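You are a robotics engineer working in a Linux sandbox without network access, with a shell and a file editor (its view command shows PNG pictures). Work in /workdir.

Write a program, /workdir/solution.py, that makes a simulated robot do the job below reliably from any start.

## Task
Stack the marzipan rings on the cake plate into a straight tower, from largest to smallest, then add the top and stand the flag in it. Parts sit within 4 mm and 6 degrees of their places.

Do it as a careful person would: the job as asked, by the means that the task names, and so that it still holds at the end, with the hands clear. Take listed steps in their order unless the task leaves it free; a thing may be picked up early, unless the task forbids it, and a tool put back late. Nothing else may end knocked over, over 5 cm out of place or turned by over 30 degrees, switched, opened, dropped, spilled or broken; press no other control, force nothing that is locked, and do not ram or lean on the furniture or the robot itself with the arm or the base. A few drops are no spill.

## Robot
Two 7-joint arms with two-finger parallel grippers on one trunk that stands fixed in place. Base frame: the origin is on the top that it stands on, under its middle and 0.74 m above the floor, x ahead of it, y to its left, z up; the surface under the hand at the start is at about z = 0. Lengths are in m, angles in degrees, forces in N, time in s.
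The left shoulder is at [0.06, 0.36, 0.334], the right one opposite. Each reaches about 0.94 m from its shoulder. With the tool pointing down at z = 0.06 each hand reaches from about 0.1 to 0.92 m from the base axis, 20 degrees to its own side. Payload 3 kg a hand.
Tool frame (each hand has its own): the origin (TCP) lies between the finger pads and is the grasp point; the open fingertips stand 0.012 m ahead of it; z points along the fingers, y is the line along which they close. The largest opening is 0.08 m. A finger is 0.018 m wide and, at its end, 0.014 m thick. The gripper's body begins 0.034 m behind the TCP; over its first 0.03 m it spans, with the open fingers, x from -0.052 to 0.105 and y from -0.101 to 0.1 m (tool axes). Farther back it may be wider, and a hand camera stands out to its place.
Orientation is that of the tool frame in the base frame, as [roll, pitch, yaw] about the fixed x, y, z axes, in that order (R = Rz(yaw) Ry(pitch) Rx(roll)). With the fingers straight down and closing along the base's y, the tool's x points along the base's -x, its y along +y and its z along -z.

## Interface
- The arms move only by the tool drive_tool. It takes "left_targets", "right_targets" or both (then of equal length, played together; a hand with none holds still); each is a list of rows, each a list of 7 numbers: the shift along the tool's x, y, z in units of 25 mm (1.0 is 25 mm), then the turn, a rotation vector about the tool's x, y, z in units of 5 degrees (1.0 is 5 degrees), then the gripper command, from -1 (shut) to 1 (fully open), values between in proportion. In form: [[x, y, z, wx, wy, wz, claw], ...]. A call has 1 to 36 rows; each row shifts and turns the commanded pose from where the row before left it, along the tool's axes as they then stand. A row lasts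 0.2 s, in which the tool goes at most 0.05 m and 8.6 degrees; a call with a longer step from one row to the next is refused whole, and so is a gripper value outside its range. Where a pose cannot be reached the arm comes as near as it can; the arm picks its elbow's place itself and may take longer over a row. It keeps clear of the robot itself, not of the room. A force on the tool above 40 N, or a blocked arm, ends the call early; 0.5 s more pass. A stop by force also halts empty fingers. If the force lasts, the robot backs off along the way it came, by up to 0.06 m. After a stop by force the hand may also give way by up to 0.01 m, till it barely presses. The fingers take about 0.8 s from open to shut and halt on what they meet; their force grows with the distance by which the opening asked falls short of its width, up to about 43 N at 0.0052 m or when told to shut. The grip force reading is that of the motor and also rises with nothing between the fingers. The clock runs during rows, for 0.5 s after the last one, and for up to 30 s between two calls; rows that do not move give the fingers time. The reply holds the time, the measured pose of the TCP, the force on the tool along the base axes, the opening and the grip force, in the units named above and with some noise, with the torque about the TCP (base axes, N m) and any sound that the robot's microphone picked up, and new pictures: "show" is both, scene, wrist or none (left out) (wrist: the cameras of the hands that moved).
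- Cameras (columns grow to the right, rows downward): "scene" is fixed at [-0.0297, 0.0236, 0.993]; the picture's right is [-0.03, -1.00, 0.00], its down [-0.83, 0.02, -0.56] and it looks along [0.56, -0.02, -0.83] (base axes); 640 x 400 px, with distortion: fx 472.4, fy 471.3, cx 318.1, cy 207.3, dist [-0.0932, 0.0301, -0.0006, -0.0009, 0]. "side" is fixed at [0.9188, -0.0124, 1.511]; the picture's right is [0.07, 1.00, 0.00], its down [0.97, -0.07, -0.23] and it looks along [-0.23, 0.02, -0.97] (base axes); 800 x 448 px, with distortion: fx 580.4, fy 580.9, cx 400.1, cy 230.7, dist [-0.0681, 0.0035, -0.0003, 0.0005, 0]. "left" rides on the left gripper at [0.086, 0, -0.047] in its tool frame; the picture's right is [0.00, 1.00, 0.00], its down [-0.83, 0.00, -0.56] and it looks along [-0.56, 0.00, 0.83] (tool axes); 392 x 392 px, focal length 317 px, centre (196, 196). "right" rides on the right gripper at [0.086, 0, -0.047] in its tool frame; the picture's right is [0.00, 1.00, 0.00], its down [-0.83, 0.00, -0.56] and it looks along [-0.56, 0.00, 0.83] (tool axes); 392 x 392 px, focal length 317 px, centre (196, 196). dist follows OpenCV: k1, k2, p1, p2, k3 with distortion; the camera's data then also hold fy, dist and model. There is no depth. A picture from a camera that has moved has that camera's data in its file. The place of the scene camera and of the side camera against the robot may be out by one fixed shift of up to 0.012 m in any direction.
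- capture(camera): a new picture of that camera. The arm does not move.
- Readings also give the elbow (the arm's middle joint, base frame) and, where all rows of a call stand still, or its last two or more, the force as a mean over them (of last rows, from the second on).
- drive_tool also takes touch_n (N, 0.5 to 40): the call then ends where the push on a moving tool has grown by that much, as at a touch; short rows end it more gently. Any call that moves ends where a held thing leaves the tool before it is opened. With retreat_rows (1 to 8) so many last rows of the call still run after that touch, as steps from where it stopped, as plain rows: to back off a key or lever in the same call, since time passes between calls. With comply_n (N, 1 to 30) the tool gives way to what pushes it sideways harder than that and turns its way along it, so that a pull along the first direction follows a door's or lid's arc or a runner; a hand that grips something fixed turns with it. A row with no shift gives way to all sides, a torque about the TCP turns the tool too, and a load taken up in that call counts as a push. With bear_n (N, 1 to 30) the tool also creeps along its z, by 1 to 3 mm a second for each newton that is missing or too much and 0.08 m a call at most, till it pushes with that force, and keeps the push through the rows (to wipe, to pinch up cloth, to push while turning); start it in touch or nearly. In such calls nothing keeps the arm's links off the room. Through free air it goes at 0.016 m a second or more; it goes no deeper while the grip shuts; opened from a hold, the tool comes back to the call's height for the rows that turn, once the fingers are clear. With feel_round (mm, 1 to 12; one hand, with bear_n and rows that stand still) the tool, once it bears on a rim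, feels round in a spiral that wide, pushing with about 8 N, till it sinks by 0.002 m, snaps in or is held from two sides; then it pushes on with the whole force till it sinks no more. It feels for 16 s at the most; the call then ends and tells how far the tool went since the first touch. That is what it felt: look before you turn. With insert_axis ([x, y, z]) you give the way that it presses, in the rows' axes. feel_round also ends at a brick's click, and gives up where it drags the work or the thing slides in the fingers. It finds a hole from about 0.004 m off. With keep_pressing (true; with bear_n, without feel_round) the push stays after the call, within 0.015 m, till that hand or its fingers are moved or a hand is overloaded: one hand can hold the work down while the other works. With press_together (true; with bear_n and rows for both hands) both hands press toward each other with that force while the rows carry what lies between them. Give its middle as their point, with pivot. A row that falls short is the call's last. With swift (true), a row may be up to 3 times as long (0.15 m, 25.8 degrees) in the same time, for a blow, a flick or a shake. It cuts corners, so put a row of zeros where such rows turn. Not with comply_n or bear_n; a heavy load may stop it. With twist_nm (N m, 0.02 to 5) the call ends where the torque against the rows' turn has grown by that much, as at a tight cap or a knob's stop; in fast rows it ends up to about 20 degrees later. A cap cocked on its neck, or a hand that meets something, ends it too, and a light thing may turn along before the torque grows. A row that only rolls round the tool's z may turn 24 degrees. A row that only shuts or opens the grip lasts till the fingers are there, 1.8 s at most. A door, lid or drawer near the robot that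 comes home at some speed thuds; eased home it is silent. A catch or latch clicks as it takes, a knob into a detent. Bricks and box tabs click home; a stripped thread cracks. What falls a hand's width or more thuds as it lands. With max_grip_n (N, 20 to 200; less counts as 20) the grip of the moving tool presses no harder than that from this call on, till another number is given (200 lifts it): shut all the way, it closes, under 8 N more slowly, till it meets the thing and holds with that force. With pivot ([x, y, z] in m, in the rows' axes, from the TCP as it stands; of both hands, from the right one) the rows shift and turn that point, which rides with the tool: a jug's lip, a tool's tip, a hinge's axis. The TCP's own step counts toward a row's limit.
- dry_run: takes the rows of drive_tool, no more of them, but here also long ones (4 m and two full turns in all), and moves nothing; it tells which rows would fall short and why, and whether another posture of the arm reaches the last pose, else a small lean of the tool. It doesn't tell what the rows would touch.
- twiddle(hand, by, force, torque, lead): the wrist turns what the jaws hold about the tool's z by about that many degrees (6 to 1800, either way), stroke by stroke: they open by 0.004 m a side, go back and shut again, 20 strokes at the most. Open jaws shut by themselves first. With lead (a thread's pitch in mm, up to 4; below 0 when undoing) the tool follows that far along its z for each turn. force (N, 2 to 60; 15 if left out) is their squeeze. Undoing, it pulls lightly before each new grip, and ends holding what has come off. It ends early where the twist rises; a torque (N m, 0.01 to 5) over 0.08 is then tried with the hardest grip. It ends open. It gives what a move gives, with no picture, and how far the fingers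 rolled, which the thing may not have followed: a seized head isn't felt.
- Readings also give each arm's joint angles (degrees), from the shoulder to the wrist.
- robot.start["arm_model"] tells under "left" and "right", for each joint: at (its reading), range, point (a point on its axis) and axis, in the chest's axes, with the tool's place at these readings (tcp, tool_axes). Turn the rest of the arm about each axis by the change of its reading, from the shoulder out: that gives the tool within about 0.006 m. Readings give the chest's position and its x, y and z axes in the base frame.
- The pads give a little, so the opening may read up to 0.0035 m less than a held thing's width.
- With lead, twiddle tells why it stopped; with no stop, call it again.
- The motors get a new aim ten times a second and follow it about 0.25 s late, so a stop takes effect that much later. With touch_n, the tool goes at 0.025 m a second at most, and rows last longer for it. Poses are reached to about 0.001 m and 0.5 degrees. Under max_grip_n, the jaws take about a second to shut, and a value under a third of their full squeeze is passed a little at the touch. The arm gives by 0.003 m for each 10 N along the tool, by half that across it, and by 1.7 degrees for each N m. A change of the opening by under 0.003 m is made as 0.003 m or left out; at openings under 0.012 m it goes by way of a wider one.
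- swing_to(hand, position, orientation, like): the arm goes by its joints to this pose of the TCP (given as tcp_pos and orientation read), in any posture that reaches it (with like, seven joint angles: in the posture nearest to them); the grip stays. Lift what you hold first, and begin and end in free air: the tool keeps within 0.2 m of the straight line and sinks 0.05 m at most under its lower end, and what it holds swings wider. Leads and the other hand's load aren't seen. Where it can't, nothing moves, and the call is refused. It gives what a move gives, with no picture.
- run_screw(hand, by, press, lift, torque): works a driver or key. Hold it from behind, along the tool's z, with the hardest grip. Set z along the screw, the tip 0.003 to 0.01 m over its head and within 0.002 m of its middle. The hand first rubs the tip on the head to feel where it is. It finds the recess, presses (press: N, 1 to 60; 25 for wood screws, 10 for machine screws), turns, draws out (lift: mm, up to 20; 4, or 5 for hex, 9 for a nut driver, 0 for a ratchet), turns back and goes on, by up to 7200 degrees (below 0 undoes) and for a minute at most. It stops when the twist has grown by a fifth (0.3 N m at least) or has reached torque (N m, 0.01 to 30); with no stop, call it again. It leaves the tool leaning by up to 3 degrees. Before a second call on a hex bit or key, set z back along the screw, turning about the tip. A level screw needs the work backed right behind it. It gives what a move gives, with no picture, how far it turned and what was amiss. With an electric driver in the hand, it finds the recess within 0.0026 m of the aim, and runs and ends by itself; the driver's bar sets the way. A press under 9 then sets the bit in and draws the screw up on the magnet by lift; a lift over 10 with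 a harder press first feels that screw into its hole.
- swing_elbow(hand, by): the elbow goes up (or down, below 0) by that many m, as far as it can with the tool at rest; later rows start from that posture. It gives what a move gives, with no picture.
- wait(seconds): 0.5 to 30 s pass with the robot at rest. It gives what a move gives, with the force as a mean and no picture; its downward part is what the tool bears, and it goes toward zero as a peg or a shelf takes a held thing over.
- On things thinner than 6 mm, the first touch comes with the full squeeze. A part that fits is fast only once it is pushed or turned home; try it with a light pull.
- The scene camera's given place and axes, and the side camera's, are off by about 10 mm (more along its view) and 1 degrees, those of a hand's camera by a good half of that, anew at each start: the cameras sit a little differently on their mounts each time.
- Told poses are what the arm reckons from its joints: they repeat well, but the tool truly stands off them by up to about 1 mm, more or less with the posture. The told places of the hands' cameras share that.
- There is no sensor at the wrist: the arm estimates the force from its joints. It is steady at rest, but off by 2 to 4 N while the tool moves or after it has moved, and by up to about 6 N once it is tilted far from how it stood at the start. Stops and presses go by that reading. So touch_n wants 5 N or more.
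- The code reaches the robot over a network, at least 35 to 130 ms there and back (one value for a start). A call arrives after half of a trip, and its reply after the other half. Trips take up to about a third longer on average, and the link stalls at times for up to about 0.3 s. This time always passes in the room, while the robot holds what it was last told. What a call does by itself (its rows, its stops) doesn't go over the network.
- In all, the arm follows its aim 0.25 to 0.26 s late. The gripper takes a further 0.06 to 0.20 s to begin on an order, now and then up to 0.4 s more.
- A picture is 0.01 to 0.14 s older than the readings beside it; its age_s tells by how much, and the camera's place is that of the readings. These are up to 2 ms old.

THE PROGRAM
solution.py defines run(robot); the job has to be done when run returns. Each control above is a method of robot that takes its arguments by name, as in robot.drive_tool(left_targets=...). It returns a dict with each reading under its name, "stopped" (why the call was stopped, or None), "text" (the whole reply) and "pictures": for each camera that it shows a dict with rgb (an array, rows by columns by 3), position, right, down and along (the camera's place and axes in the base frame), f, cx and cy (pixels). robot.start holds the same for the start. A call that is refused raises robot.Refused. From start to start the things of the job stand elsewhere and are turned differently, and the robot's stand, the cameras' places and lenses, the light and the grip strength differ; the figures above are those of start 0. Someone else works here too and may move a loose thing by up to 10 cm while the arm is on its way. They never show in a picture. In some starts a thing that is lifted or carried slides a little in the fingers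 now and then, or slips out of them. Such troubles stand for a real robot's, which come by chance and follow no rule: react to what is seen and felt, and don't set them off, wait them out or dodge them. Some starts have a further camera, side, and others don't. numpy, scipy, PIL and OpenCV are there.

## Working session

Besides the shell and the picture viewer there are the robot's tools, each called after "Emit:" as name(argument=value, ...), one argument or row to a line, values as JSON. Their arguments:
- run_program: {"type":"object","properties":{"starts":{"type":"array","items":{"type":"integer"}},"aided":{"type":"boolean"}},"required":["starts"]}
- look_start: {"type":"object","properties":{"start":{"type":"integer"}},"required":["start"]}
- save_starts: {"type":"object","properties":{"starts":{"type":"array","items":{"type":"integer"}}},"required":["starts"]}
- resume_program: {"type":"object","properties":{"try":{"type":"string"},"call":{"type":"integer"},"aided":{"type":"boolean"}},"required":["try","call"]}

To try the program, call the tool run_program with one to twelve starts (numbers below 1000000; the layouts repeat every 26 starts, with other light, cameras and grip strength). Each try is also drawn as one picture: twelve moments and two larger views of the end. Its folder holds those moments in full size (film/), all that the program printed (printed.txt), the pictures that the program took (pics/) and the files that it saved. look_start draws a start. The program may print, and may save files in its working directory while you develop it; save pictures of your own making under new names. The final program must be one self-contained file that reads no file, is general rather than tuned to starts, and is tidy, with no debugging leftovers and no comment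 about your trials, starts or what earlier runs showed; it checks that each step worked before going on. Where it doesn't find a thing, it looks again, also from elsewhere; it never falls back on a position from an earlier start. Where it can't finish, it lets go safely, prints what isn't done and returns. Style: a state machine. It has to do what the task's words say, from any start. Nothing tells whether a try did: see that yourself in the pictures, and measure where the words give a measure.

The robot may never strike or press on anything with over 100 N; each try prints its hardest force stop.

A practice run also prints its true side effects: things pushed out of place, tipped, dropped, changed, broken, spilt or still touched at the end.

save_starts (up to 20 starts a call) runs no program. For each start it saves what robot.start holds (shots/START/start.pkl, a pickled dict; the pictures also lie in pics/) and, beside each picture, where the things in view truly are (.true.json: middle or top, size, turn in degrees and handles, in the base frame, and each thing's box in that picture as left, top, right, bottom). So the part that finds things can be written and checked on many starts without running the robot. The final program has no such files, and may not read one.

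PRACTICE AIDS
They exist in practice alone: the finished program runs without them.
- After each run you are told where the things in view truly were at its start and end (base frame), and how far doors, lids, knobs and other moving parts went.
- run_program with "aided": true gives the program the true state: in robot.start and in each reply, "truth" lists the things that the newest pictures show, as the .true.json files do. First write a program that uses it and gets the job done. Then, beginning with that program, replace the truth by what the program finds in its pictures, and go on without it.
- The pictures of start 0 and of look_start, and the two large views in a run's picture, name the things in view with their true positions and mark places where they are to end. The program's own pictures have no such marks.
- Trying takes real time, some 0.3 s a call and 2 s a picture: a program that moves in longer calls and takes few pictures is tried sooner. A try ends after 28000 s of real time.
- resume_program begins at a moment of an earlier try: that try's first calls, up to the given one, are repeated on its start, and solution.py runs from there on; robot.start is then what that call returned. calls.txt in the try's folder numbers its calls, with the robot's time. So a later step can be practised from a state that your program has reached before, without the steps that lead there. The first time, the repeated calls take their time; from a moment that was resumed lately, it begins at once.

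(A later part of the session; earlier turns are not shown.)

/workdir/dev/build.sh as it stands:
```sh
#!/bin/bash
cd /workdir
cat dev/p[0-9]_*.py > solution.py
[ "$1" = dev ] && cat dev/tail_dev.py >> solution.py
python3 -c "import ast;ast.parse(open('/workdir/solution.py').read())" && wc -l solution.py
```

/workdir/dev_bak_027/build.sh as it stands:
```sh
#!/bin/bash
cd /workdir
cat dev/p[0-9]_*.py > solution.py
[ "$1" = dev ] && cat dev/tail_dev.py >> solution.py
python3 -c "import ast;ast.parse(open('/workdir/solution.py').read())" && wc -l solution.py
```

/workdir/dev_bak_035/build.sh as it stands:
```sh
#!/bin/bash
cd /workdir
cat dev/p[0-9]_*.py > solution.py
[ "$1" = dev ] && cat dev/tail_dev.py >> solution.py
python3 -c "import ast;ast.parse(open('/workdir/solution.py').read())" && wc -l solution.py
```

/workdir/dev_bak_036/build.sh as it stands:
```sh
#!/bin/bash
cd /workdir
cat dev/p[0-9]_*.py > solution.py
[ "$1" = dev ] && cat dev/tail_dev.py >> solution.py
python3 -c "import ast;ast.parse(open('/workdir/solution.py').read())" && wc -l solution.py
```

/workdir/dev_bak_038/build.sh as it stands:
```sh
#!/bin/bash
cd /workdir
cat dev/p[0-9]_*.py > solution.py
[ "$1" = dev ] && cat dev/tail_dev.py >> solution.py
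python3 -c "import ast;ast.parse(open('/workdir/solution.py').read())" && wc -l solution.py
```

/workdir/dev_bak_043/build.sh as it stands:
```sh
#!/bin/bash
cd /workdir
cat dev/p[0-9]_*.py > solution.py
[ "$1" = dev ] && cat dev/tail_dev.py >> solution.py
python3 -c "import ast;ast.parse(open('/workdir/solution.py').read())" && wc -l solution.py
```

Emit:
run_program(
  starts=[1012,1013,1014,1015,1016,1017,1018,1019,1020,1021,1022,1023],
)

```text
start 1012: the program ran to its end; ended at 441 s after 176 calls; force stops 0; side effects: none; picture: runs/044_start1012/film.png
truly, at the start (base frame, m): blue-rimmed cake plate middle [0.471, 0.015, 0.02], turned 90.0 degrees; marzipan ring middle [0.445, -0.401, 0.02], turned 176.0 degrees; marzipan ring middle [0.427, 0.2, 0.02], turned 90.0 degrees; marzipan ring middle [0.633, -0.396, 0.02], turned -114.0 degrees; marzipan ring middle [0.326, 0.39, 0.016], turned -81.0 degrees; marzipan ring middle [0.448, -0.16, 0.02], turned -72.0 degrees; marzipan ring middle [0.593, 0.447, 0.019], turned 153.0 degrees; marzipan ring middle [0.595, -0.24, 0.02], turned -2.0 degrees; marzipan ring middle [0.589, 0.212, 0.02], turned 176.0 degrees; marzipan ring middle [0.671, -0.086, 0.02], turned 123.0 degrees; marzipan ring middle [0.684, 0.209, 0.02], turned -128.0 degrees; marzipan top middle [0.618, 0.002, 0.024], turned -85.0 degrees; cake flag middle [0.641, 0.085, 0.064], turned 90.0 degrees; cake board middle [0.516, 0.014, 0.013], turned 90.0 degrees
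truly, at the end (base frame, m): blue-rimmed cake plate middle [0.471, 0.015, 0.02], turned 90.0 degrees; marzipan ring middle [0.47, 0.015, 0.03], turned 176.0 degrees; marzipan ring middle [0.471, 0.014, 0.047], turned 105.0 degrees; marzipan ring middle [0.47, 0.014, 0.064], turned -112.0 degrees; marzipan ring middle [0.47, 0.014, 0.081], turned -82.0 degrees; marzipan ring middle [0.47, 0.015, 0.098], turned -72.0 degrees; marzipan ring middle [0.472, 0.014, 0.115], turned 139.0 degrees; marzipan ring middle [0.47, 0.014, 0.132], turned -1.0 degrees; marzipan ring middle [0.471, 0.015, 0.149], turned 176.0 degrees; marzipan ring middle [0.471, 0.014, 0.166], turned 124.0 degrees; marzipan ring middle [0.471, 0.015, 0.183], turned -128.0 degrees; marzipan top middle [0.47, 0.013, 0.205], turned -85.0 degrees; cake flag middle [0.471, 0.037, 0.248], turned 90.0 degrees
truly, parts that move: gift tray left inner wall turns from 90 (shut) to 0 (open) degrees: -0 at the start, -0 to -0 on the way, -0 at the end; settle lid turns from 0 (shut) to 97 (open) degrees: -0 at the start, -0 to -0 on the way, -0 at the end
145 mm ring: in place, 0.2 mm and 0.2 degrees off
135 mm ring: in place, 0.6 mm and 0.2 degrees off
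125 mm ring: in place, 1.2 mm and 0.1 degrees off
115 mm ring: in place, 1.0 mm and 0.1 degrees off
105 mm ring: in place, 0.5 mm and 0.1 degrees off
95 mm ring: in place, 1.3 mm and 0.0 degrees off
85 mm ring: in place, 0.4 mm and 0.0 degrees off
75 mm ring: in place, 0.4 mm and 0.0 degrees off
65 mm ring: in place, 0.2 mm and 0.0 degrees off
55 mm ring: in place, 0.6 mm and 0.0 degrees off
top: in place, 1.0 mm and 0.0 degrees off
flag: in place, 0.2 mm and 3.7 degrees off
The tower is complete.

start 1013: the program ran to its end; ended at 420 s after 172 calls; force stops 0; side effects: none; picture: runs/044_start1013/film.png
truly, at the start (base frame, m): blue-rimmed cake plate middle [0.465, -0.052, 0.02], turned 91.0 degrees; marzipan ring middle [0.371, -0.413, 0.02], turned 165.0 degrees; marzipan ring middle [0.417, 0.132, 0.02], turned 91.0 degrees; marzipan ring middle [0.592, -0.426, 0.02], turned -178.0 degrees; marzipan ring middle [0.428, 0.351, 0.02], turned 85.0 degrees; marzipan ring middle [0.443, -0.24, 0.02], turned -16.0 degrees; marzipan ring middle [0.577, 0.349, 0.02], turned -88.0 degrees; marzipan ring middle [0.625, -0.283, 0.02], turned 179.0 degrees; marzipan ring middle [0.581, 0.18, 0.02], turned 91.0 degrees; marzipan ring middle [0.637, -0.174, 0.02], turned 91.0 degrees; marzipan ring middle [0.675, 0.118, 0.02], turned -105.0 degrees; marzipan top middle [0.578, 0.095, 0.024], turned -143.0 degrees; cake flag middle [0.634, 0.022, 0.064], turned 91.0 degrees; cake board middle [0.51, -0.051, 0.013], turned 91.0 degrees
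truly, at the end (base frame, m): blue-rimmed cake plate middle [0.465, -0.052, 0.02], turned 91.0 degrees; marzipan ring middle [0.466, -0.052, 0.031], turned 165.0 degrees; marzipan ring middle [0.465, -0.051, 0.048], turned 61.0 degrees; marzipan ring middle [0.464, -0.052, 0.065], turned -178.0 degrees; marzipan ring middle [0.465, -0.051, 0.082], turned 85.0 degrees; marzipan ring middle [0.465, -0.052, 0.099], turned -15.0 degrees; marzipan ring middle [0.465, -0.052, 0.116], turned -87.0 degrees; marzipan ring middle [0.464, -0.052, 0.133], turned 178.0 degrees; marzipan ring middle [0.465, -0.051, 0.15], turned 90.0 degrees; marzipan ring middle [0.464, -0.053, 0.167], turned 91.0 degrees; marzipan ring middle [0.464, -0.051, 0.184], turned -104.0 degrees; marzipan top middle [0.465, -0.054, 0.205], turned -143.0 degrees; cake flag middle [0.465, -0.03, 0.248], turned 91.0 degrees
145 mm ring: in place, 1.1 mm and 0.2 degrees off
135 mm ring: in place, 0.7 mm and 0.2 degrees off
125 mm ring: in place, 0.6 mm and 0.2 degrees off
115 mm ring: in place, 0.9 mm and 0.1 degrees off
105 mm ring: in place, 0.2 mm and 0.1 degrees off
95 mm ring: in place, 0.1 mm and 0.0 degrees off
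85 mm ring: in place, 0.4 mm and 0.0 degrees off
75 mm ring: in place, 0.8 mm and 0.0 degrees off
65 mm ring: in place, 0.8 mm and 0.0 degrees off
55 mm ring: in place, 1.1 mm and 0.0 degrees off
top: in place, 0.0 mm and 0.0 degrees off
flag: in place, 0.4 mm and 4.5 degrees off
The tower is complete.

start 1014: the program ran to its end; ended at 491 s after 200 calls; force stops 0; side effects: none; picture: runs/044_start1014/film.png
truly, at the start (base frame, m): blue-rimmed cake plate middle [0.465, -0.006, 0.02], turned 90.0 degrees; marzipan ring middle [0.384, -0.417, 0.018], turned 97.0 degrees; marzipan ring middle [0.42, 0.179, 0.02], turned 90.0 degrees; marzipan ring middle [0.649, -0.418, 0.018], turned 159.0 degrees; marzipan ring middle [0.337, 0.388, 0.018], turned 23.0 degrees; marzipan ring middle [0.399, -0.197, 0.02], turned -11.0 degrees; marzipan ring middle [0.541, 0.434, 0.017], turned -63.0 degrees; marzipan ring middle [0.517, -0.171, 0.02], turned -93.0 degrees; marzipan ring middle [0.586, 0.223, 0.02], turned 90.0 degrees; marzipan ring middle [0.659, -0.161, 0.02], turned -85.0 degrees; marzipan ring middle [0.675, 0.15, 0.02], turned 128.0 degrees; marzipan top middle [0.657, -0.069, 0.024], turned -156.0 degrees; cake flag middle [0.635, 0.064, 0.064], turned 90.0 degrees; cake board middle [0.51, -0.006, 0.013], turned 90.0 degrees; ring cake leaflet middle [0.184, -0.023, 0.133], turned 90.0 degrees
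truly, at the end (base frame, m): blue-rimmed cake plate middle [0.465, -0.006, 0.02], turned 90.0 degrees; marzipan ring middle [0.465, -0.006, 0.031], turned 100.0 degrees; marzipan ring middle [0.466, -0.006, 0.048], turned 60.0 degrees; marzipan ring middle [0.465, -0.006, 0.065], turned 160.0 degrees; marzipan ring middle [0.465, -0.006, 0.082], turned 8.0 degrees; marzipan ring middle [0.464, -0.006, 0.099], turned -11.0 degrees; marzipan ring middle [0.464, -0.007, 0.116], turned -66.0 degrees; marzipan ring middle [0.464, -0.007, 0.133], turned -92.0 degrees; marzipan ring middle [0.464, -0.006, 0.15], turned 88.0 degrees; marzipan ring middle [0.463, -0.007, 0.167], turned -88.0 degrees; marzipan ring middle [0.465, -0.005, 0.184], turned 128.0 degrees; marzipan top middle [0.465, -0.008, 0.205], turned -155.0 degrees; cake flag middle [0.465, 0.015, 0.248], turned 89.0 degrees
145 mm ring: it slipped out of the fingers
145 mm ring: in place, 0.7 mm and 0.2 degrees off
135 mm ring: in place, 1.2 mm and 0.2 degrees off
125 mm ring: in place, 0.7 mm and 0.1 degrees off
115 mm ring: in place, 0.9 mm and 0.1 degrees off
105 mm ring: the two views of it disagree
105 mm ring: in place, 0.5 mm and 0.0 degrees off
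95 mm ring: in place, 0.5 mm and 0.0 degrees off
85 mm ring: in place, 0.6 mm and 0.0 degrees off
75 mm ring: in place, 0.4 mm and 0.0 degrees off
65 mm ring: it slipped out of the fingers
65 mm ring: in place, 1.0 mm and 0.0 degrees off
55 mm ring: in place, 1.1 mm and 0.0 degrees off
top: in place, 0.3 mm and 0.0 degrees off
flag: in place, 0.4 mm and 4.1 degrees off
The tower is complete.

start 1015: the program ran to its end; ended at 585 s after 223 calls; force stops 0; side effects: none; picture: runs/044_start1015/film.png
truly, at the start (base frame, m): blue-rimmed cake plate middle [0.515, -0.005, 0.02], turned 91.0 degrees; marzipan ring middle [0.481, -0.44, 0.019], turned 3.0 degrees; marzipan ring middle [0.468, 0.18, 0.02], turned 91.0 degrees; marzipan ring middle [0.674, -0.332, 0.02], turned -6.0 degrees; marzipan ring middle [0.366, 0.354, 0.017], turned 123.0 degrees; marzipan ring middle [0.492, -0.193, 0.02], turned -168.0 degrees; marzipan ring middle [0.645, 0.381, 0.02], turned 84.0 degrees; marzipan ring middle [0.617, -0.209, 0.02], turned 91.0 degrees; marzipan ring middle [0.617, 0.262, 0.02], turned 33.0 degrees; marzipan ring middle [0.725, -0.142, 0.02], turned -7.0 degrees; marzipan ring middle [0.66, 0.142, 0.02], turned 165.0 degrees; marzipan top middle [0.739, -0.043, 0.021], turned -67.0 degrees; cake flag middle [0.684, 0.068, 0.064], turned 91.0 degrees; cake board middle [0.56, -0.004, 0.013], turned 91.0 degrees; ring cake leaflet middle [0.246, -0.084, 0.133], turned 86.0 degrees
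truly, at the end (base frame, m): blue-rimmed cake plate middle [0.515, -0.005, 0.02], turned 91.0 degrees; marzipan ring middle [0.515, -0.005, 0.031], turned -13.0 degrees; marzipan ring middle [0.514, -0.005, 0.048], turned 105.0 degrees; marzipan ring middle [0.515, -0.005, 0.065], turned -6.0 degrees; marzipan ring middle [0.514, -0.004, 0.082], turned 115.0 degrees; marzipan ring middle [0.514, -0.005, 0.099], turned -167.0 degrees; marzipan ring middle [0.515, -0.005, 0.116], turned 84.0 degrees; marzipan ring middle [0.516, -0.005, 0.133], turned 91.0 degrees; marzipan ring middle [0.517, -0.004, 0.15], turned 35.0 degrees; marzipan ring middle [0.519, -0.005, 0.167], turned -6.0 degrees; marzipan ring middle [0.517, -0.004, 0.184], turned 166.0 degrees; marzipan top middle [0.515, -0.006, 0.205], turned -62.0 degrees; cake flag middle [0.515, 0.018, 0.248], turned 91.0 degrees
145 mm ring: in place, 0.9 mm and 0.2 degrees off
135 mm ring: in place, 0.5 mm and 0.2 degrees off
125 mm ring: in place, 0.5 mm and 0.2 degrees off
115 mm ring: it slipped out of the fingers
115 mm ring: in place, 1.2 mm and 0.1 degrees off
105 mm ring: in place, 0.9 mm and 0.1 degrees off
95 mm ring: in place, 0.6 mm and 0.1 degrees off
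85 mm ring: in place, 0.9 mm and 0.0 degrees off
75 mm ring: to be set again, 2.3 mm and 0.0 degrees off
75 mm ring: in place, 0.9 mm and 0.0 degrees off
65 mm ring: in place, 0.4 mm and 0.0 degrees off
55 mm ring: the two views of it disagree
55 mm ring: in place, 1.1 mm and 0.0 degrees off
top: to be set again, 2.2 mm and 0.0 degrees off
top: in place, 0.4 mm and 0.0 degrees off
flag: in place, 0.3 mm and 3.7 degrees off
The tower is complete.

start 1016: the program ran to its end; ended at 553 s after 209 calls; force stops 0; side effects: none; picture: runs/044_start1016/film.png
truly, at the start (base frame, m): blue-rimmed cake plate middle [0.479, -0.021, 0.02], turned 90.0 degrees; marzipan ring middle [0.39, -0.403, 0.02], turned 104.0 degrees; marzipan ring middle [0.435, 0.164, 0.02], turned 90.0 degrees; marzipan ring middle [0.641, -0.45, 0.02], turned 106.0 degrees; marzipan ring middle [0.494, 0.415, 0.018], turned -136.0 degrees; marzipan ring middle [0.429, -0.234, 0.02], turned -16.0 degrees; marzipan ring middle [0.649, 0.363, 0.02], turned -9.0 degrees; marzipan ring middle [0.6, -0.246, 0.02], turned -2.0 degrees; marzipan ring middle [0.576, 0.228, 0.02], turned -178.0 degrees; marzipan ring middle [0.648, -0.147, 0.02], turned 90.0 degrees; marzipan ring middle [0.679, 0.151, 0.02], turned -18.0 degrees; marzipan top middle [0.591, 0.106, 0.024], turned 83.0 degrees; cake flag middle [0.65, 0.049, 0.064], turned 90.0 degrees; cake board middle [0.524, -0.021, 0.013], turned 90.0 degrees; ring cake leaflet middle [0.228, -0.038, 0.133], turned 87.0 degrees
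truly, at the end (base frame, m): blue-rimmed cake plate middle [0.479, -0.021, 0.02], turned 90.0 degrees; marzipan ring middle [0.479, -0.021, 0.031], turned 104.0 degrees; marzipan ring middle [0.479, -0.021, 0.048], turned 59.0 degrees; marzipan ring middle [0.48, -0.02, 0.065], turned 106.0 degrees; marzipan ring middle [0.479, -0.021, 0.082], turned -134.0 degrees; marzipan ring middle [0.478, -0.02, 0.099], turned -17.0 degrees; marzipan ring middle [0.478, -0.021, 0.116], turned -9.0 degrees; marzipan ring middle [0.479, -0.021, 0.133], turned -2.0 degrees; marzipan ring middle [0.479, -0.021, 0.15], turned 178.0 degrees; marzipan ring middle [0.479, -0.021, 0.167], turned 91.0 degrees; marzipan ring middle [0.48, -0.02, 0.184], turned -17.0 degrees; marzipan top middle [0.479, -0.023, 0.205], turned 84.0 degrees; cake flag middle [0.479, 0.001, 0.248], turned 90.0 degrees
145 mm ring: in place, 0.4 mm and 0.2 degrees off
135 mm ring: it slipped out of the fingers
135 mm ring: in place, 0.2 mm and 0.2 degrees off
125 mm ring: in place, 1.2 mm and 0.2 degrees off
115 mm ring: in place, 0.7 mm and 0.2 degrees off
105 mm ring: it slipped out of the fingers
105 mm ring: in place, 1.1 mm and 0.0 degrees off
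95 mm ring: in place, 0.8 mm and 0.1 degrees off
85 mm ring: in place, 0.7 mm and 0.0 degrees off
75 mm ring: in place, 1.0 mm and 0.0 degrees off
65 mm ring: in place, 0.2 mm and 0.0 degrees off
55 mm ring: in place, 0.5 mm and 0.0 degrees off
top: in place, 0.4 mm and 0.0 degrees off
flag: in place, 0.4 mm and 4.5 degrees off
The tower is complete.

start 1017: the program ran to its end; ended at 445 s after 177 calls; force stops 0; side effects: none; picture: runs/044_start1017/film.png
truly, at the start (base frame, m): blue-rimmed cake plate middle [0.471, 0.07, 0.02], turned 90.0 degrees; marzipan ring middle [0.471, -0.343, 0.02], turned -168.0 degrees; marzipan ring middle [0.427, 0.255, 0.02], turned 90.0 degrees; marzipan ring middle [0.645, -0.296, 0.02], turned 7.0 degrees; marzipan ring middle [0.368, 0.415, 0.02], turned -162.0 degrees; marzipan ring middle [0.416, -0.11, 0.02], turned 90.0 degrees; marzipan ring middle [0.602, 0.493, 0.02], turned 180.0 degrees; marzipan ring middle [0.571, -0.135, 0.02], turned 90.0 degrees; marzipan ring middle [0.592, 0.3, 0.02], turned 90.0 degrees; marzipan ring middle [0.677, -0.137, 0.02], turned -18.0 degrees; marzipan ring middle [0.576, 0.212, 0.02], turned 23.0 degrees; marzipan top middle [0.641, 0.072, 0.024], turned 156.0 degrees; cake flag middle [0.641, 0.141, 0.064], turned 90.0 degrees; cake board middle [0.516, 0.07, 0.013], turned 90.0 degrees; ring cake leaflet middle [0.186, -0.002, 0.133], turned 97.0 degrees
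truly, at the end (base frame, m): blue-rimmed cake plate middle [0.471, 0.07, 0.02], turned 90.0 degrees; marzipan ring middle [0.471, 0.07, 0.031], turned -168.0 degrees; marzipan ring middle [0.471, 0.07, 0.048], turned 89.0 degrees; marzipan ring middle [0.471, 0.07, 0.065], turned 7.0 degrees; marzipan ring middle [0.471, 0.071, 0.082], turned -161.0 degrees; marzipan ring middle [0.471, 0.071, 0.099], turned 91.0 degrees; marzipan ring middle [0.47, 0.07, 0.116], turned 180.0 degrees; marzipan ring middle [0.471, 0.069, 0.133], turned 91.0 degrees; marzipan ring middle [0.471, 0.071, 0.15], turned 90.0 degrees; marzipan ring middle [0.47, 0.07, 0.167], turned -18.0 degrees; marzipan ring middle [0.471, 0.071, 0.184], turned 22.0 degrees; marzipan top middle [0.471, 0.069, 0.205], turned 156.0 degrees; cake flag middle [0.472, 0.093, 0.248], turned 88.0 degrees
truly, parts that move: gift tray left inner wall turns from 90 (shut) to 0 (open) degrees: -0 at the start, -0 to -0 on the way, -0 at the end; settle lid turns from 0 (shut) to 97 (open) degrees: -0 at the start, -0 to -0 on the way, -0 at the end
145 mm ring: in place, 0.1 mm and 0.3 degrees off
135 mm ring: in place, 0.6 mm and 0.2 degrees off
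125 mm ring: in place, 0.4 mm and 0.1 degrees off
115 mm ring: in place, 0.4 mm and 0.1 degrees off
105 mm ring: the two views of it disagree
105 mm ring: in place, 0.7 mm and 0.1 degrees off
95 mm ring: in place, 0.6 mm and 0.1 degrees off
85 mm ring: in place, 0.9 mm and 0.1 degrees off
75 mm ring: in place, 0.4 mm and 0.0 degrees off
65 mm ring: in place, 0.5 mm and 0.0 degrees off
55 mm ring: in place, 0.6 mm and 0.0 degrees off
top: in place, 0.7 mm and 0.0 degrees off
flag: in place, 0.7 mm and 3.7 degrees off
The tower is complete.

start 1018: the program ran to its end; ended at 424 s after 170 calls; force stops 0; side effects: none; picture: runs/044_start1018/film.png
truly, at the start (base frame, m): blue-rimmed cake plate middle [0.524, 0.01, 0.02], turned 90.0 degrees; marzipan ring middle [0.476, -0.418, 0.02], turned -18.0 degrees; marzipan ring middle [0.489, 0.206, 0.02], turned 2.0 degrees; marzipan ring middle [0.687, -0.423, 0.019], turned -126.0 degrees; marzipan ring middle [0.418, 0.408, 0.019], turned 85.0 degrees; marzipan ring middle [0.465, -0.219, 0.02], turned -82.0 degrees; marzipan ring middle [0.593, 0.36, 0.02], turned -162.0 degrees; marzipan ring middle [0.61, -0.178, 0.02], turned -57.0 degrees; marzipan ring middle [0.695, 0.24, 0.02], turned 7.0 degrees; marzipan ring middle [0.746, -0.206, 0.018], turned -27.0 degrees; marzipan ring middle [0.713, 0.0, 0.02], turned -20.0 degrees; marzipan top middle [0.733, -0.075, 0.024], turned -73.0 degrees; cake flag middle [0.694, 0.082, 0.064], turned 90.0 degrees; cake board middle [0.569, 0.01, 0.013], turned 90.0 degrees; ring cake leaflet middle [0.245, 0.055, 0.133], turned 95.0 degrees
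truly, at the end (base frame, m): blue-rimmed cake plate middle [0.524, 0.01, 0.02], turned 90.0 degrees; marzipan ring middle [0.525, 0.009, 0.031], turned -17.0 degrees; marzipan ring middle [0.524, 0.01, 0.048], turned 16.0 degrees; marzipan ring middle [0.525, 0.01, 0.065], turned -126.0 degrees; marzipan ring middle [0.525, 0.01, 0.082], turned 71.0 degrees; marzipan ring middle [0.524, 0.01, 0.099], turned -82.0 degrees; marzipan ring middle [0.523, 0.01, 0.116], turned -161.0 degrees; marzipan ring middle [0.524, 0.009, 0.133], turned -56.0 degrees; marzipan ring middle [0.524, 0.011, 0.15], turned 7.0 degrees; marzipan ring middle [0.523, 0.01, 0.167], turned -25.0 degrees; marzipan ring middle [0.524, 0.009, 0.184], turned -20.0 degrees; marzipan top middle [0.524, 0.008, 0.205], turned -72.0 degrees; cake flag middle [0.523, 0.031, 0.248], turned 91.0 degrees
145 mm ring: in place, 0.8 mm and 0.3 degrees off
135 mm ring: in place, 0.4 mm and 0.3 degrees off
125 mm ring: in place, 0.3 mm and 0.2 degrees off
115 mm ring: in place, 0.5 mm and 0.1 degrees off
105 mm ring: in place, 0.3 mm and 0.1 degrees off
95 mm ring: in place, 0.7 mm and 0.0 degrees off
85 mm ring: in place, 0.7 mm and 0.1 degrees off
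75 mm ring: in place, 0.6 mm and 0.0 degrees off
65 mm ring: in place, 1.2 mm and 0.0 degrees off
55 mm ring: in place, 0.2 mm and 0.0 degrees off
top: in place, 0.5 mm and 0.0 degrees off
flag: in place, 0.2 mm and 3.6 degrees off
The tower is complete.

start 1019: the program ran to its end; ended at 438 s after 177 calls; force stops 0; side effects: none; picture: runs/044_start1019/film.png
truly, at the start (base frame, m): blue-rimmed cake plate middle [0.47, -0.041, 0.02], turned 89.0 degrees; marzipan ring middle [0.378, -0.42, 0.02], turned -97.0 degrees; marzipan ring middle [0.427, 0.145, 0.02], turned 89.0 degrees; marzipan ring middle [0.609, -0.409, 0.02], turned -106.0 degrees; marzipan ring middle [0.334, 0.316, 0.017], turned -124.0 degrees; marzipan ring middle [0.412, -0.22, 0.02], turned 89.0 degrees; marzipan ring middle [0.637, 0.372, 0.02], turned -30.0 degrees; marzipan ring middle [0.567, -0.247, 0.02], turned 89.0 degrees; marzipan ring middle [0.554, 0.195, 0.02], turned -1.0 degrees; marzipan ring middle [0.676, -0.178, 0.02], turned -133.0 degrees; marzipan ring middle [0.695, 0.186, 0.017], turned 158.0 degrees; marzipan top middle [0.532, -0.169, 0.024], turned 175.0 degrees; cake flag middle [0.64, 0.028, 0.064], turned 89.0 degrees; cake board middle [0.515, -0.042, 0.013], turned 89.0 degrees; ring cake leaflet middle [0.189, -0.018, 0.133], turned 97.0 degrees
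truly, at the end (base frame, m): blue-rimmed cake plate middle [0.47, -0.041, 0.02], turned 89.0 degrees; marzipan ring middle [0.468, -0.041, 0.031], turned -97.0 degrees; marzipan ring middle [0.47, -0.041, 0.048], turned 103.0 degrees; marzipan ring middle [0.47, -0.04, 0.065], turned -105.0 degrees; marzipan ring middle [0.468, -0.042, 0.082], turned -123.0 degrees; marzipan ring middle [0.469, -0.041, 0.099], turned 90.0 degrees; marzipan ring middle [0.47, -0.041, 0.116], turned -29.0 degrees; marzipan ring middle [0.469, -0.042, 0.133], turned 89.0 degrees; marzipan ring middle [0.47, -0.04, 0.15], turned 0.0 degrees; marzipan ring middle [0.468, -0.042, 0.167], turned -133.0 degrees; marzipan ring middle [0.47, -0.041, 0.184], turned 129.0 degrees; marzipan top middle [0.47, -0.043, 0.205], turned 175.0 degrees; cake flag middle [0.47, -0.02, 0.248], turned 89.0 degrees
truly, parts that move: gift tray left inner wall turns from 90 (shut) to 0 (open) degrees: -0 at the start, -0 to -0 on the way, -0 at the end; settle lid turns from 0 (shut) to 97 (open) degrees: -0 at the start, -0 to -0 on the way, -0 at the end
145 mm ring: in place, 1.3 mm and 0.1 degrees off
135 mm ring: the two views of it disagree
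135 mm ring: in place, 0.3 mm and 0.2 degrees off
125 mm ring: in place, 0.7 mm and 0.1 degrees off
115 mm ring: in place, 1.8 mm and 0.1 degrees off
105 mm ring: in place, 0.3 mm and 0.0 degrees off
95 mm ring: in place, 0.5 mm and 0.0 degrees off
85 mm ring: in place, 0.4 mm and 0.0 degrees off
75 mm ring: in place, 1.1 mm and 0.0 degrees off
65 mm ring: in place, 1.5 mm and 0.0 degrees off
55 mm ring: in place, 0.5 mm and 0.0 degrees off
top: in place, 0.7 mm and 0.0 degrees off
flag: in place, 0.8 mm and 4.7 degrees off
The tower is complete.

start 1020: the program ran to its end; ended at 480 s after 188 calls; force stops 0; side effects: none; picture: runs/044_start1020/film.png
truly, at the start (base frame, m): blue-rimmed cake plate middle [0.479, -0.03, 0.02], turned 90.0 degrees; marzipan ring middle [0.412, -0.377, 0.02], turned 31.0 degrees; marzipan ring middle [0.432, 0.168, 0.02], turned -85.0 degrees; marzipan ring middle [0.641, -0.399, 0.02], turned 170.0 degrees; marzipan ring middle [0.368, 0.354, 0.02], turned 138.0 degrees; marzipan ring middle [0.424, -0.21, 0.02], turned 90.0 degrees; marzipan ring middle [0.606, 0.402, 0.019], turned 112.0 degrees; marzipan ring middle [0.579, -0.234, 0.02], turned 90.0 degrees; marzipan ring middle [0.668, 0.231, 0.02], turned -177.0 degrees; marzipan ring middle [0.69, -0.211, 0.02], turned -153.0 degrees; marzipan ring middle [0.634, 0.106, 0.02], turned 90.0 degrees; marzipan top middle [0.633, -0.04, 0.024], turned -30.0 degrees; cake flag middle [0.649, 0.042, 0.064], turned 90.0 degrees; cake board middle [0.524, -0.029, 0.013], turned 90.0 degrees; ring cake leaflet middle [0.21, -0.017, 0.133], turned 92.0 degrees
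truly, at the end (base frame, m): blue-rimmed cake plate middle [0.479, -0.03, 0.02], turned 90.0 degrees; marzipan ring middle [0.479, -0.03, 0.03], turned 30.0 degrees; marzipan ring middle [0.479, -0.029, 0.047], turned -115.0 degrees; marzipan ring middle [0.479, -0.03, 0.064], turned 169.0 degrees; marzipan ring middle [0.478, -0.029, 0.081], turned 123.0 degrees; marzipan ring middle [0.479, -0.03, 0.098], turned 90.0 degrees; marzipan ring middle [0.478, -0.029, 0.115], turned 110.0 degrees; marzipan ring middle [0.479, -0.029, 0.132], turned 90.0 degrees; marzipan ring middle [0.478, -0.028, 0.149], turned -177.0 degrees; marzipan ring middle [0.478, -0.03, 0.166], turned -154.0 degrees; marzipan ring middle [0.478, -0.028, 0.183], turned 90.0 degrees; marzipan top middle [0.479, -0.031, 0.205], turned -31.0 degrees; cake flag middle [0.479, -0.008, 0.248], turned 89.0 degrees
truly, parts that move: settle lid turns from 0 (shut) to 97 (open) degrees: -0 at the start, -0 to -0 on the way, -0 at the end
145 mm ring: in place, 0.4 mm and 0.2 degrees off
135 mm ring: in place, 0.3 mm and 0.1 degrees off
125 mm ring: in place, 0.2 mm and 0.2 degrees off
115 mm ring: in place, 0.6 mm and 0.1 degrees off
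105 mm ring: in place, 0.8 mm and 0.1 degrees off
95 mm ring: in place, 0.6 mm and 0.1 degrees off
85 mm ring: the two views of it disagree
85 mm ring: in place, 0.6 mm and 0.0 degrees off
75 mm ring: in place, 0.4 mm and 0.1 degrees off
65 mm ring: in place, 0.4 mm and 0.0 degrees off
55 mm ring: there is no clear way
55 mm ring: in place, 1.1 mm and 0.0 degrees off
top: in place, 0.3 mm and 0.0 degrees off
flag: in place, 0.4 mm and 4.8 degrees off
The tower is complete.

start 1021: the program ran to its end; ended at 744 s after 317 calls; force stops 0; side effects: none; picture: runs/044_start1021/film.png
truly, at the start (base frame, m): blue-rimmed cake plate middle [0.47, 0.037, 0.02], turned 90.0 degrees; marzipan ring middle [0.454, -0.348, 0.02], turned -129.0 degrees; marzipan ring middle [0.425, 0.222, 0.02], turned 90.0 degrees; marzipan ring middle [0.656, -0.376, 0.018], turned -25.0 degrees; marzipan ring middle [0.4, 0.446, 0.02], turned 143.0 degrees; marzipan ring middle [0.418, -0.151, 0.02], turned -169.0 degrees; marzipan ring middle [0.579, 0.472, 0.018], turned -65.0 degrees; marzipan ring middle [0.571, -0.168, 0.02], turned 90.0 degrees; marzipan ring middle [0.652, 0.303, 0.02], turned -99.0 degrees; marzipan ring middle [0.641, -0.087, 0.02], turned 90.0 degrees; marzipan ring middle [0.625, 0.173, 0.02], turned 90.0 degrees; marzipan top middle [0.683, -0.164, 0.024], turned -176.0 degrees; cake flag middle [0.64, 0.109, 0.064], turned 90.0 degrees; cake board middle [0.515, 0.037, 0.013], turned 90.0 degrees; ring cake leaflet middle [0.203, 0.005, 0.133], turned 96.0 degrees
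truly, at the end (base frame, m): blue-rimmed cake plate middle [0.47, 0.037, 0.02], turned 90.0 degrees; marzipan ring middle [0.471, 0.037, 0.031], turned -129.0 degrees; marzipan ring middle [0.471, 0.036, 0.048], turned 104.0 degrees; marzipan ring middle [0.471, 0.036, 0.065], turned -25.0 degrees; marzipan ring middle [0.471, 0.037, 0.082], turned 142.0 degrees; marzipan ring middle [0.472, 0.036, 0.099], turned -167.0 degrees; marzipan ring middle [0.472, 0.036, 0.116], turned -64.0 degrees; marzipan ring middle [0.474, 0.035, 0.133], turned 90.0 degrees; marzipan ring middle [0.47, 0.037, 0.15], turned -101.0 degrees; marzipan ring middle [0.47, 0.037, 0.167], turned 91.0 degrees; marzipan ring middle [0.471, 0.037, 0.184], turned 77.0 degrees; marzipan top middle [0.47, 0.036, 0.205], turned -175.0 degrees; cake flag middle [0.471, 0.059, 0.248], turned 89.0 degrees
145 mm ring: in place, 0.5 mm and 0.3 degrees off
135 mm ring: in place, 0.4 mm and 0.2 degrees off
125 mm ring: in place, 1.0 mm and 0.2 degrees off
115 mm ring: in place, 1.1 mm and 0.1 degrees off
105 mm ring: in place, 0.5 mm and 0.1 degrees off
95 mm ring: in place, 0.7 mm and 0.1 degrees off
85 mm ring: in place, 1.0 mm and 0.1 degrees off
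75 mm ring: in place, 0.9 mm and 0.1 degrees off
65 mm ring: in place, 0.6 mm and 0.0 degrees off
55 mm ring: in place, 1.7 mm and 0.0 degrees off
top: in place, 0.4 mm and 0.0 degrees off
65 mm ring: has moved, 13.6 mm off
65 mm ring: in place, 0.5 mm and 0.0 degrees off
55 mm ring: in place, 0.4 mm and 0.0 degrees off
top: in place, 0.2 mm and 0.0 degrees off
75 mm ring: has moved, 3.6 mm off
75 mm ring: in place, 0.2 mm and 0.0 degrees off
65 mm ring: in place, 1.2 mm and 0.0 degrees off
55 mm ring: in place, 0.5 mm and 0.0 degrees off
top: in place, 0.4 mm and 0.0 degrees off
flag: in place, 0.6 mm and 3.9 degrees off
The tower is complete.

start 1022: the program ran to its end; ended at 442 s after 178 calls; force stops 0; side effects: none; picture: runs/044_start1022/film.png
truly, at the start (base frame, m): blue-rimmed cake plate middle [0.471, -0.012, 0.02], turned 11.0 degrees; marzipan ring middle [0.382, -0.407, 0.017], turned 88.0 degrees; marzipan ring middle [0.459, 0.213, 0.02], turned 5.0 degrees; marzipan ring middle [0.638, -0.42, 0.02], turned -135.0 degrees; marzipan ring middle [0.445, 0.382, 0.02], turned -60.0 degrees; marzipan ring middle [0.43, -0.187, 0.02], turned 91.0 degrees; marzipan ring middle [0.641, 0.339, 0.02], turned -21.0 degrees; marzipan ring middle [0.585, -0.209, 0.02], turned 91.0 degrees; marzipan ring middle [0.598, 0.226, 0.02], turned 91.0 degrees; marzipan ring middle [0.695, -0.134, 0.02], turned -174.0 degrees; marzipan ring middle [0.594, 0.145, 0.02], turned -175.0 degrees; marzipan top middle [0.665, -0.054, 0.024], turned 144.0 degrees; cake flag middle [0.651, 0.068, 0.064], turned 91.0 degrees; cake board middle [0.527, -0.005, 0.013], turned 91.0 degrees
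truly, at the end (base frame, m): blue-rimmed cake plate middle [0.471, -0.012, 0.02], turned 11.0 degrees; marzipan ring middle [0.471, -0.011, 0.031], turned 88.0 degrees; marzipan ring middle [0.472, -0.013, 0.048], turned 4.0 degrees; marzipan ring middle [0.471, -0.012, 0.065], turned -135.0 degrees; marzipan ring middle [0.47, -0.012, 0.082], turned -66.0 degrees; marzipan ring middle [0.47, -0.012, 0.099], turned 91.0 degrees; marzipan ring middle [0.471, -0.012, 0.116], turned -21.0 degrees; marzipan ring middle [0.471, -0.012, 0.133], turned 94.0 degrees; marzipan ring middle [0.471, -0.013, 0.15], turned 91.0 degrees; marzipan ring middle [0.47, -0.013, 0.167], turned -174.0 degrees; marzipan ring middle [0.47, -0.012, 0.184], turned -175.0 degrees; marzipan top middle [0.471, -0.013, 0.205], turned 144.0 degrees; cake flag middle [0.471, 0.011, 0.248], turned 89.0 degrees
145 mm ring: in place, 0.9 mm and 0.3 degrees off
135 mm ring: the two views of it disagree
135 mm ring: in place, 0.3 mm and 0.2 degrees off
125 mm ring: in place, 0.2 mm and 0.2 degrees off
115 mm ring: in place, 0.6 mm and 0.2 degrees off
105 mm ring: in place, 0.6 mm and 0.1 degrees off
95 mm ring: in place, 0.6 mm and 0.1 degrees off
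85 mm ring: in place, 0.3 mm and 0.1 degrees off
75 mm ring: in place, 1.5 mm and 0.0 degrees off
65 mm ring: in place, 1.1 mm and 0.0 degrees off
55 mm ring: in place, 0.8 mm and 0.0 degrees off
top: in place, 0.6 mm and 0.0 degrees off
flag: in place, 0.1 mm and 5.2 degrees off
The tower is complete.

start 1023: the program ran to its end; ended at 443 s after 180 calls; force stops 0; side effects: none; picture: runs/044_start1023/film.png
truly, at the start (base frame, m): blue-rimmed cake plate middle [0.467, -0.003, 0.02], turned 90.0 degrees; marzipan ring middle [0.363, -0.366, 0.02], turned -32.0 degrees; marzipan ring middle [0.421, 0.182, 0.02], turned 90.0 degrees; marzipan ring middle [0.631, -0.408, 0.02], turned 59.0 degrees; marzipan ring middle [0.373, 0.382, 0.02], turned 44.0 degrees; marzipan ring middle [0.407, -0.173, 0.02], turned -176.0 degrees; marzipan ring middle [0.621, 0.405, 0.02], turned -53.0 degrees; marzipan ring middle [0.569, -0.207, 0.02], turned 90.0 degrees; marzipan ring middle [0.579, 0.25, 0.02], turned -142.0 degrees; marzipan ring middle [0.638, -0.127, 0.02], turned 90.0 degrees; marzipan ring middle [0.678, 0.217, 0.02], turned -1.0 degrees; marzipan top middle [0.675, -0.031, 0.024], turned -122.0 degrees; cake flag middle [0.637, 0.07, 0.064], turned 90.0 degrees; cake board middle [0.512, -0.003, 0.013], turned 90.0 degrees
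truly, at the end (base frame, m): blue-rimmed cake plate middle [0.467, -0.003, 0.02], turned 90.0 degrees; marzipan ring middle [0.467, -0.002, 0.031], turned -32.0 degrees; marzipan ring middle [0.466, -0.003, 0.048], turned 60.0 degrees; marzipan ring middle [0.467, -0.002, 0.065], turned 60.0 degrees; marzipan ring middle [0.468, -0.003, 0.082], turned 47.0 degrees; marzipan ring middle [0.466, -0.003, 0.099], turned -176.0 degrees; marzipan ring middle [0.467, -0.002, 0.116], turned -53.0 degrees; marzipan ring middle [0.467, -0.003, 0.133], turned 91.0 degrees; marzipan ring middle [0.466, -0.002, 0.15], turned -141.0 degrees; marzipan ring middle [0.467, -0.003, 0.167], turned 87.0 degrees; marzipan ring middle [0.467, -0.002, 0.184], turned -2.0 degrees; marzipan top middle [0.467, -0.004, 0.205], turned -122.0 degrees; cake flag middle [0.466, 0.02, 0.248], turned 91.0 degrees
truly, parts that move: settle lid turns from 0 (shut) to 97 (open) degrees: -0 at the start, -0 to -0 on the way, -0 at the end
145 mm ring: it slipped out of the fingers
145 mm ring: in place, 0.6 mm and 0.3 degrees off
135 mm ring: in place, 1.2 mm and 0.2 degrees off
125 mm ring: in place, 0.6 mm and 0.2 degrees off
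115 mm ring: in place, 0.5 mm and 0.1 degrees off
105 mm ring: in place, 0.8 mm and 0.1 degrees off
95 mm ring: in place, 0.5 mm and 0.0 degrees off
85 mm ring: in place, 0.5 mm and 0.1 degrees off
75 mm ring: in place, 1.1 mm and 0.0 degrees off
65 mm ring: in place, 0.4 mm and 0.0 degrees off
55 mm ring: in place, 1.1 mm and 0.0 degrees off
top: in place, 0.7 mm and 0.0 degrees off
flag: in place, 0.3 mm and 4.8 degrees off
The tower is complete.
```

```bash
cd /workdir && dev/build.sh dev
```

```text
2014 solution.py
```

Emit:
run_program(
  starts=[1015,1021],
  aided=true,
)

```text
start 1015: the program ran to its end; ended at 473 s after 190 calls; force stops 0; side effects: none; picture: runs/045_start1015/film.png
truly, at the start (base frame, m): blue-rimmed cake plate middle [0.515, -0.005, 0.02], turned 91.0 degrees; marzipan ring middle [0.481, -0.44, 0.019], turned 3.0 degrees; marzipan ring middle [0.468, 0.18, 0.02], turned 91.0 degrees; marzipan ring middle [0.674, -0.332, 0.02], turned -6.0 degrees; marzipan ring middle [0.366, 0.354, 0.017], turned 123.0 degrees; marzipan ring middle [0.492, -0.193, 0.02], turned -168.0 degrees; marzipan ring middle [0.645, 0.381, 0.02], turned 84.0 degrees; marzipan ring middle [0.617, -0.209, 0.02], turned 91.0 degrees; marzipan ring middle [0.617, 0.262, 0.02], turned 33.0 degrees; marzipan ring middle [0.725, -0.142, 0.02], turned -7.0 degrees; marzipan ring middle [0.66, 0.142, 0.02], turned 165.0 degrees; marzipan top middle [0.739, -0.043, 0.021], turned -67.0 degrees; cake flag middle [0.684, 0.068, 0.064], turned 91.0 degrees; cake board middle [0.56, -0.004, 0.013], turned 91.0 degrees; ring cake leaflet middle [0.246, -0.084, 0.133], turned 86.0 degrees
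truly, at the end (base frame, m): blue-rimmed cake plate middle [0.515, -0.005, 0.02], turned 91.0 degrees; marzipan ring middle [0.515, -0.005, 0.031], turned -13.0 degrees; marzipan ring middle [0.514, -0.004, 0.048], turned 106.0 degrees; marzipan ring middle [0.514, -0.005, 0.065], turned -6.0 degrees; marzipan ring middle [0.513, -0.004, 0.082], turned 123.0 degrees; marzipan ring middle [0.515, -0.005, 0.099], turned -167.0 degrees; marzipan ring middle [0.515, -0.004, 0.116], turned 83.0 degrees; marzipan ring middle [0.515, -0.006, 0.133], turned 91.0 degrees; marzipan ring middle [0.515, -0.004, 0.15], turned 32.0 degrees; marzipan ring middle [0.514, -0.006, 0.167], turned -7.0 degrees; marzipan ring middle [0.514, -0.004, 0.184], turned 151.0 degrees; marzipan top middle [0.515, -0.006, 0.205], turned -62.0 degrees; cake flag middle [0.515, 0.017, 0.248], turned 91.0 degrees
135 mm ring: the two views of it disagree
The tower is complete.

start 1021: the program ran to its end; ended at 413 s after 174 calls; force stops 0; side effects: none; picture: runs/045_start1021/film.png
truly, at the start (base frame, m): blue-rimmed cake plate middle [0.47, 0.037, 0.02], turned 90.0 degrees; marzipan ring middle [0.454, -0.348, 0.02], turned -129.0 degrees; marzipan ring middle [0.425, 0.222, 0.02], turned 90.0 degrees; marzipan ring middle [0.656, -0.376, 0.018], turned -25.0 degrees; marzipan ring middle [0.4, 0.446, 0.02], turned 143.0 degrees; marzipan ring middle [0.418, -0.151, 0.02], turned -169.0 degrees; marzipan ring middle [0.579, 0.472, 0.018], turned -65.0 degrees; marzipan ring middle [0.571, -0.168, 0.02], turned 90.0 degrees; marzipan ring middle [0.652, 0.303, 0.02], turned -99.0 degrees; marzipan ring middle [0.641, -0.087, 0.02], turned 90.0 degrees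; marzipan ring middle [0.625, 0.173, 0.02], turned 90.0 degrees; marzipan top middle [0.683, -0.164, 0.024], turned -176.0 degrees; cake flag middle [0.64, 0.109, 0.064], turned 90.0 degrees; cake board middle [0.515, 0.037, 0.013], turned 90.0 degrees; ring cake leaflet middle [0.203, 0.005, 0.133], turned 96.0 degrees
truly, at the end (base frame, m): blue-rimmed cake plate middle [0.47, 0.037, 0.02], turned 90.0 degrees; marzipan ring middle [0.471, 0.038, 0.031], turned -128.0 degrees; marzipan ring middle [0.471, 0.037, 0.048], turned 106.0 degrees; marzipan ring middle [0.47, 0.037, 0.065], turned -25.0 degrees; marzipan ring middle [0.47, 0.037, 0.082], turned 143.0 degrees; marzipan ring middle [0.47, 0.038, 0.099], turned -167.0 degrees; marzipan ring middle [0.47, 0.039, 0.116], turned -63.0 degrees; marzipan ring middle [0.47, 0.037, 0.133], turned 91.0 degrees; marzipan ring middle [0.47, 0.038, 0.15], turned -102.0 degrees; marzipan ring middle [0.47, 0.037, 0.167], turned 90.0 degrees; marzipan ring middle [0.47, 0.037, 0.184], turned 11.0 degrees; marzipan top middle [0.471, 0.035, 0.205], turned -176.0 degrees; cake flag middle [0.47, 0.059, 0.248], turned 91.0 degrees
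The tower is complete.
```

```bash
cd /workdir && ls runs/044_start1021 runs/044_start1021/pics | head -20; ls runs/044_start1021/pics | grep png | tr '\n' ' ' | sed 's/.png//g; s/right/r/g; s/left/l/g'; cat runs/044_start1021/pics/$(ls runs/044_start1021/pics | grep json | sed -n 50p); awk '{printf "%s:%s:%s ", $1,$2,substr($4,1,1)}' runs/044_start1021/calls.txt | cut -c1-4000 | tail -c 2600
```

```text
runs/044_start1021:
calls.txt
film
film.png
pics
printed.txt
solution.py

runs/044_start1021/pics:
000_left.json
000_left.png
000_right.json
000_right.png
000_scene.json
000_scene.png
000_side.json
000_side.png
002_left.json
002_left.png
004_left.json
000_l 000_r 000_scene 000_side 002_l 004_l 005_l 007_l 008_l 010_l 013_r 014_r 016_r 017_r 019_r 020_r 022_r 023_r 026_r 028_r 030_r 035_r 038_l 039_l 041_l 043_l 046_l 047_l 052_l 055_r 056_r 057_r 060_r 062_r 064_r 068_r 071_l 072_l 074_l 076_l 078_l 080_l 084_l 087_r 088_r 089_r 092_r 094_r 095_r 100_r 102_l 104_l 105_l 107_l 109_l 111_l 115_l 118_r 119_r 120_r 122_r 124_r 126_r 130_r 132_l 134_l 135_l 137_l 139_l 140_l 145_l 147_r 148_r 150_r 152_r 154_r 155_r 160_r 162_l 163_l 164_l 167_l 169_l 170_l 174_l 178_r 179_r 180_r 183_r 185_r 189_r 190_r 191_r 192_r 195_l 196_l 197_l 201_l 206_l 207_l 208_l 210_l 213_l 218_l 219_l 220_l 222_l 224_l 225_l 230_l 231_l 232_l 233_l 235_l 237_l 238_l 243_l 244_l 245_l 246_l 249_l 250_l 254_l 256_l 257_l 258_l 259_l 260_l 261_l 266_l 270_l 271_l 272_l 274_l 277_l 282_l 283_l 284_l 286_l 289_l 294_l 296_l 297_l 299_l 301_l 302_l 306_l 307_l 308_l 309_l 311_l 313_l 315_l 319_l 320_l 321_l 322_l 324_l 326_l 327_l 331_l 332_l 334_l 336_l 339_l 340_l 344_l 345_l 346_l 347_l 348_l 350_l 351_l 355_l 356_l 358_l 361_l 362_l {"position": [0.4273, -0.0737, 0.2711], "right": [-0.9382, 0.3461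, 0.0007], "down": [0.2864, 0.7752, 0.5631], "along": [0.1944, 0.5285, -0.8264], "f": 317.0, "cx": 196.0, "cy": 196.0, "age_s": 0.115}52.5:d 102:254.0:d 103:255.9:d 104:260.1:d 105:262.7:d 106:264.7:d 107:267.6:d 108:269.1:d 109:269.2:c 110:270.9:d 111:275.3:d 112:277.2:d 113:278.6:d 114:280.4:d 115:282.0:d 116:283.8:d 117:287.6:d 118:290.9:d 119:292.9:d 120:295.9:d 121:297.6:d 122:297.7:c 123:299.3:d 124:303.4:d 125:305.3:d 126:306.8:d 127:308.2:d 128:309.8:d 129:311.4:d 130:316.9:d 131:320.2:d 132:325.4:d 133:328.5:d 134:330.1:d 135:330.2:c 136:331.9:d 137:336.0:d 138:337.9:d 139:339.3:d 140:340.7:d 141:342.3:d 142:344.2:d 143:348.3:d 144:350.7:s 145:353.8:d 146:356.2:d 147:359.4:d 148:361.0:d 149:362.6:d 150:367.6:d 151:369.4:d 152:370.9:d 153:372.2:d 154:373.8:d 155:375.7:d 156:378.5:d 157:382.0:d 158:385.5:d 159:394.4:d 160:398.4:d 161:400.8:d 162:403.8:d 163:405.4:d 164:407.0:d 165:413.3:d 166:415.0:d 167:416.6:d 168:418.0:d 169:419.6:d 170:423.9:d 171:426.4:d 172:429.6:d 173:431.0:d 174:431.1:c 175:432.8:d 176:438.4:d 177:440.2:d 178:441.7:d 179:443.0:d 180:444.6:d 181:448.8:d 182:451.0:d 183:454.0:d 184:455.6:d 185:455.7:c 186:457.4:d 187:458.8:d 188:460.7:d 189:462.2:d 190:463.5:d 191:465.1:d 192:466.8:d 193:470.1:d 194:472.1:d 195:475.3:d 196:476.7:d 197:476.7:c 198:478.4:d 199:483.1:d 200:485.0:d 201:486.4:d 202:487.8:d 203:489.4:d 204:491.0:d 205:494.6:d 206:496.5:d 207:499.6:d 208:501.2:d 209:502.8:d 210:508.3:d 211:510.1:d 212:511.5:d 213:512.9:d 214:514.5:d 215:516.3:d 216:518.9:d 217:521.8:d 218:525.2:d 219:531.3:d 220:533.8:d 221:536.8:d 222:538.2:d 223:539.7:d 224:546.0:d 225:547.8:d 226:549.2:d 227:550.6:d 228:552.1:d 229:556.4:d 230:558.8:d 231:561.7:d 232:563.3:d 233:563.3:c 234:565.0:d 235:570.6:d 236:572.4:d 237:574.0:d 238:575.4:d 239:577.0:d 240:580.9:d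 241:583.1:d 242:586.1:d 243:587.7:d 244:587.8:c 245:589.4:d 246:594.8:d 247:596.6:d 248:598.0:d 249:599.4:d 250:600.4:s 251:601.9:d 252:605.8:d 253:608.0:d 254:610.9:d 255:612.3:d 256:612.4:c 257:614.1:d 258:615.5:d 259:617.3:d 260:618.7:d 261:620.3:d 262:621.9:d 263:623.7:d 264:626.9:d 265:628.8:d 266:631.7:d 267:633.3:d 268:633.3:c 269:635.0:d 270:639.4:d 271:641.2:d 272:642.6:d 273:644.0:d 274:645.6:d 275:647.2:d 276:650.5:d 277:652.3:d 278:655.4:d 279:657.0:d 280:657.1:c 281:658.7:d 282:663.3:d 283:665.2:d 284:666.6:d 285:667.9:d 286:669.5:d 287:671.1:d 288:674.9:d 289:676.6:d 290:678.0:s 291:681.0:d 292:682.6:d 293:684.2:d 294:689.4:d 295:691.2:d 296:692.6:d 297:694.0:d 298:695.6:d 299:697.4:d 300:699.9:d 301:702.5:d 302:706.0:d 303:711.3:d 304:713.0:d 305:716.2:d 306:717.6:d 307:719.1:s 308:720.7:d 309:726.4:d 310:727.9:d 311:730.2:d 312:730.3:c 313:731.8:d 314:733.3:d 315:735.2:d 316:738.7:d 317:744.0:d 
```

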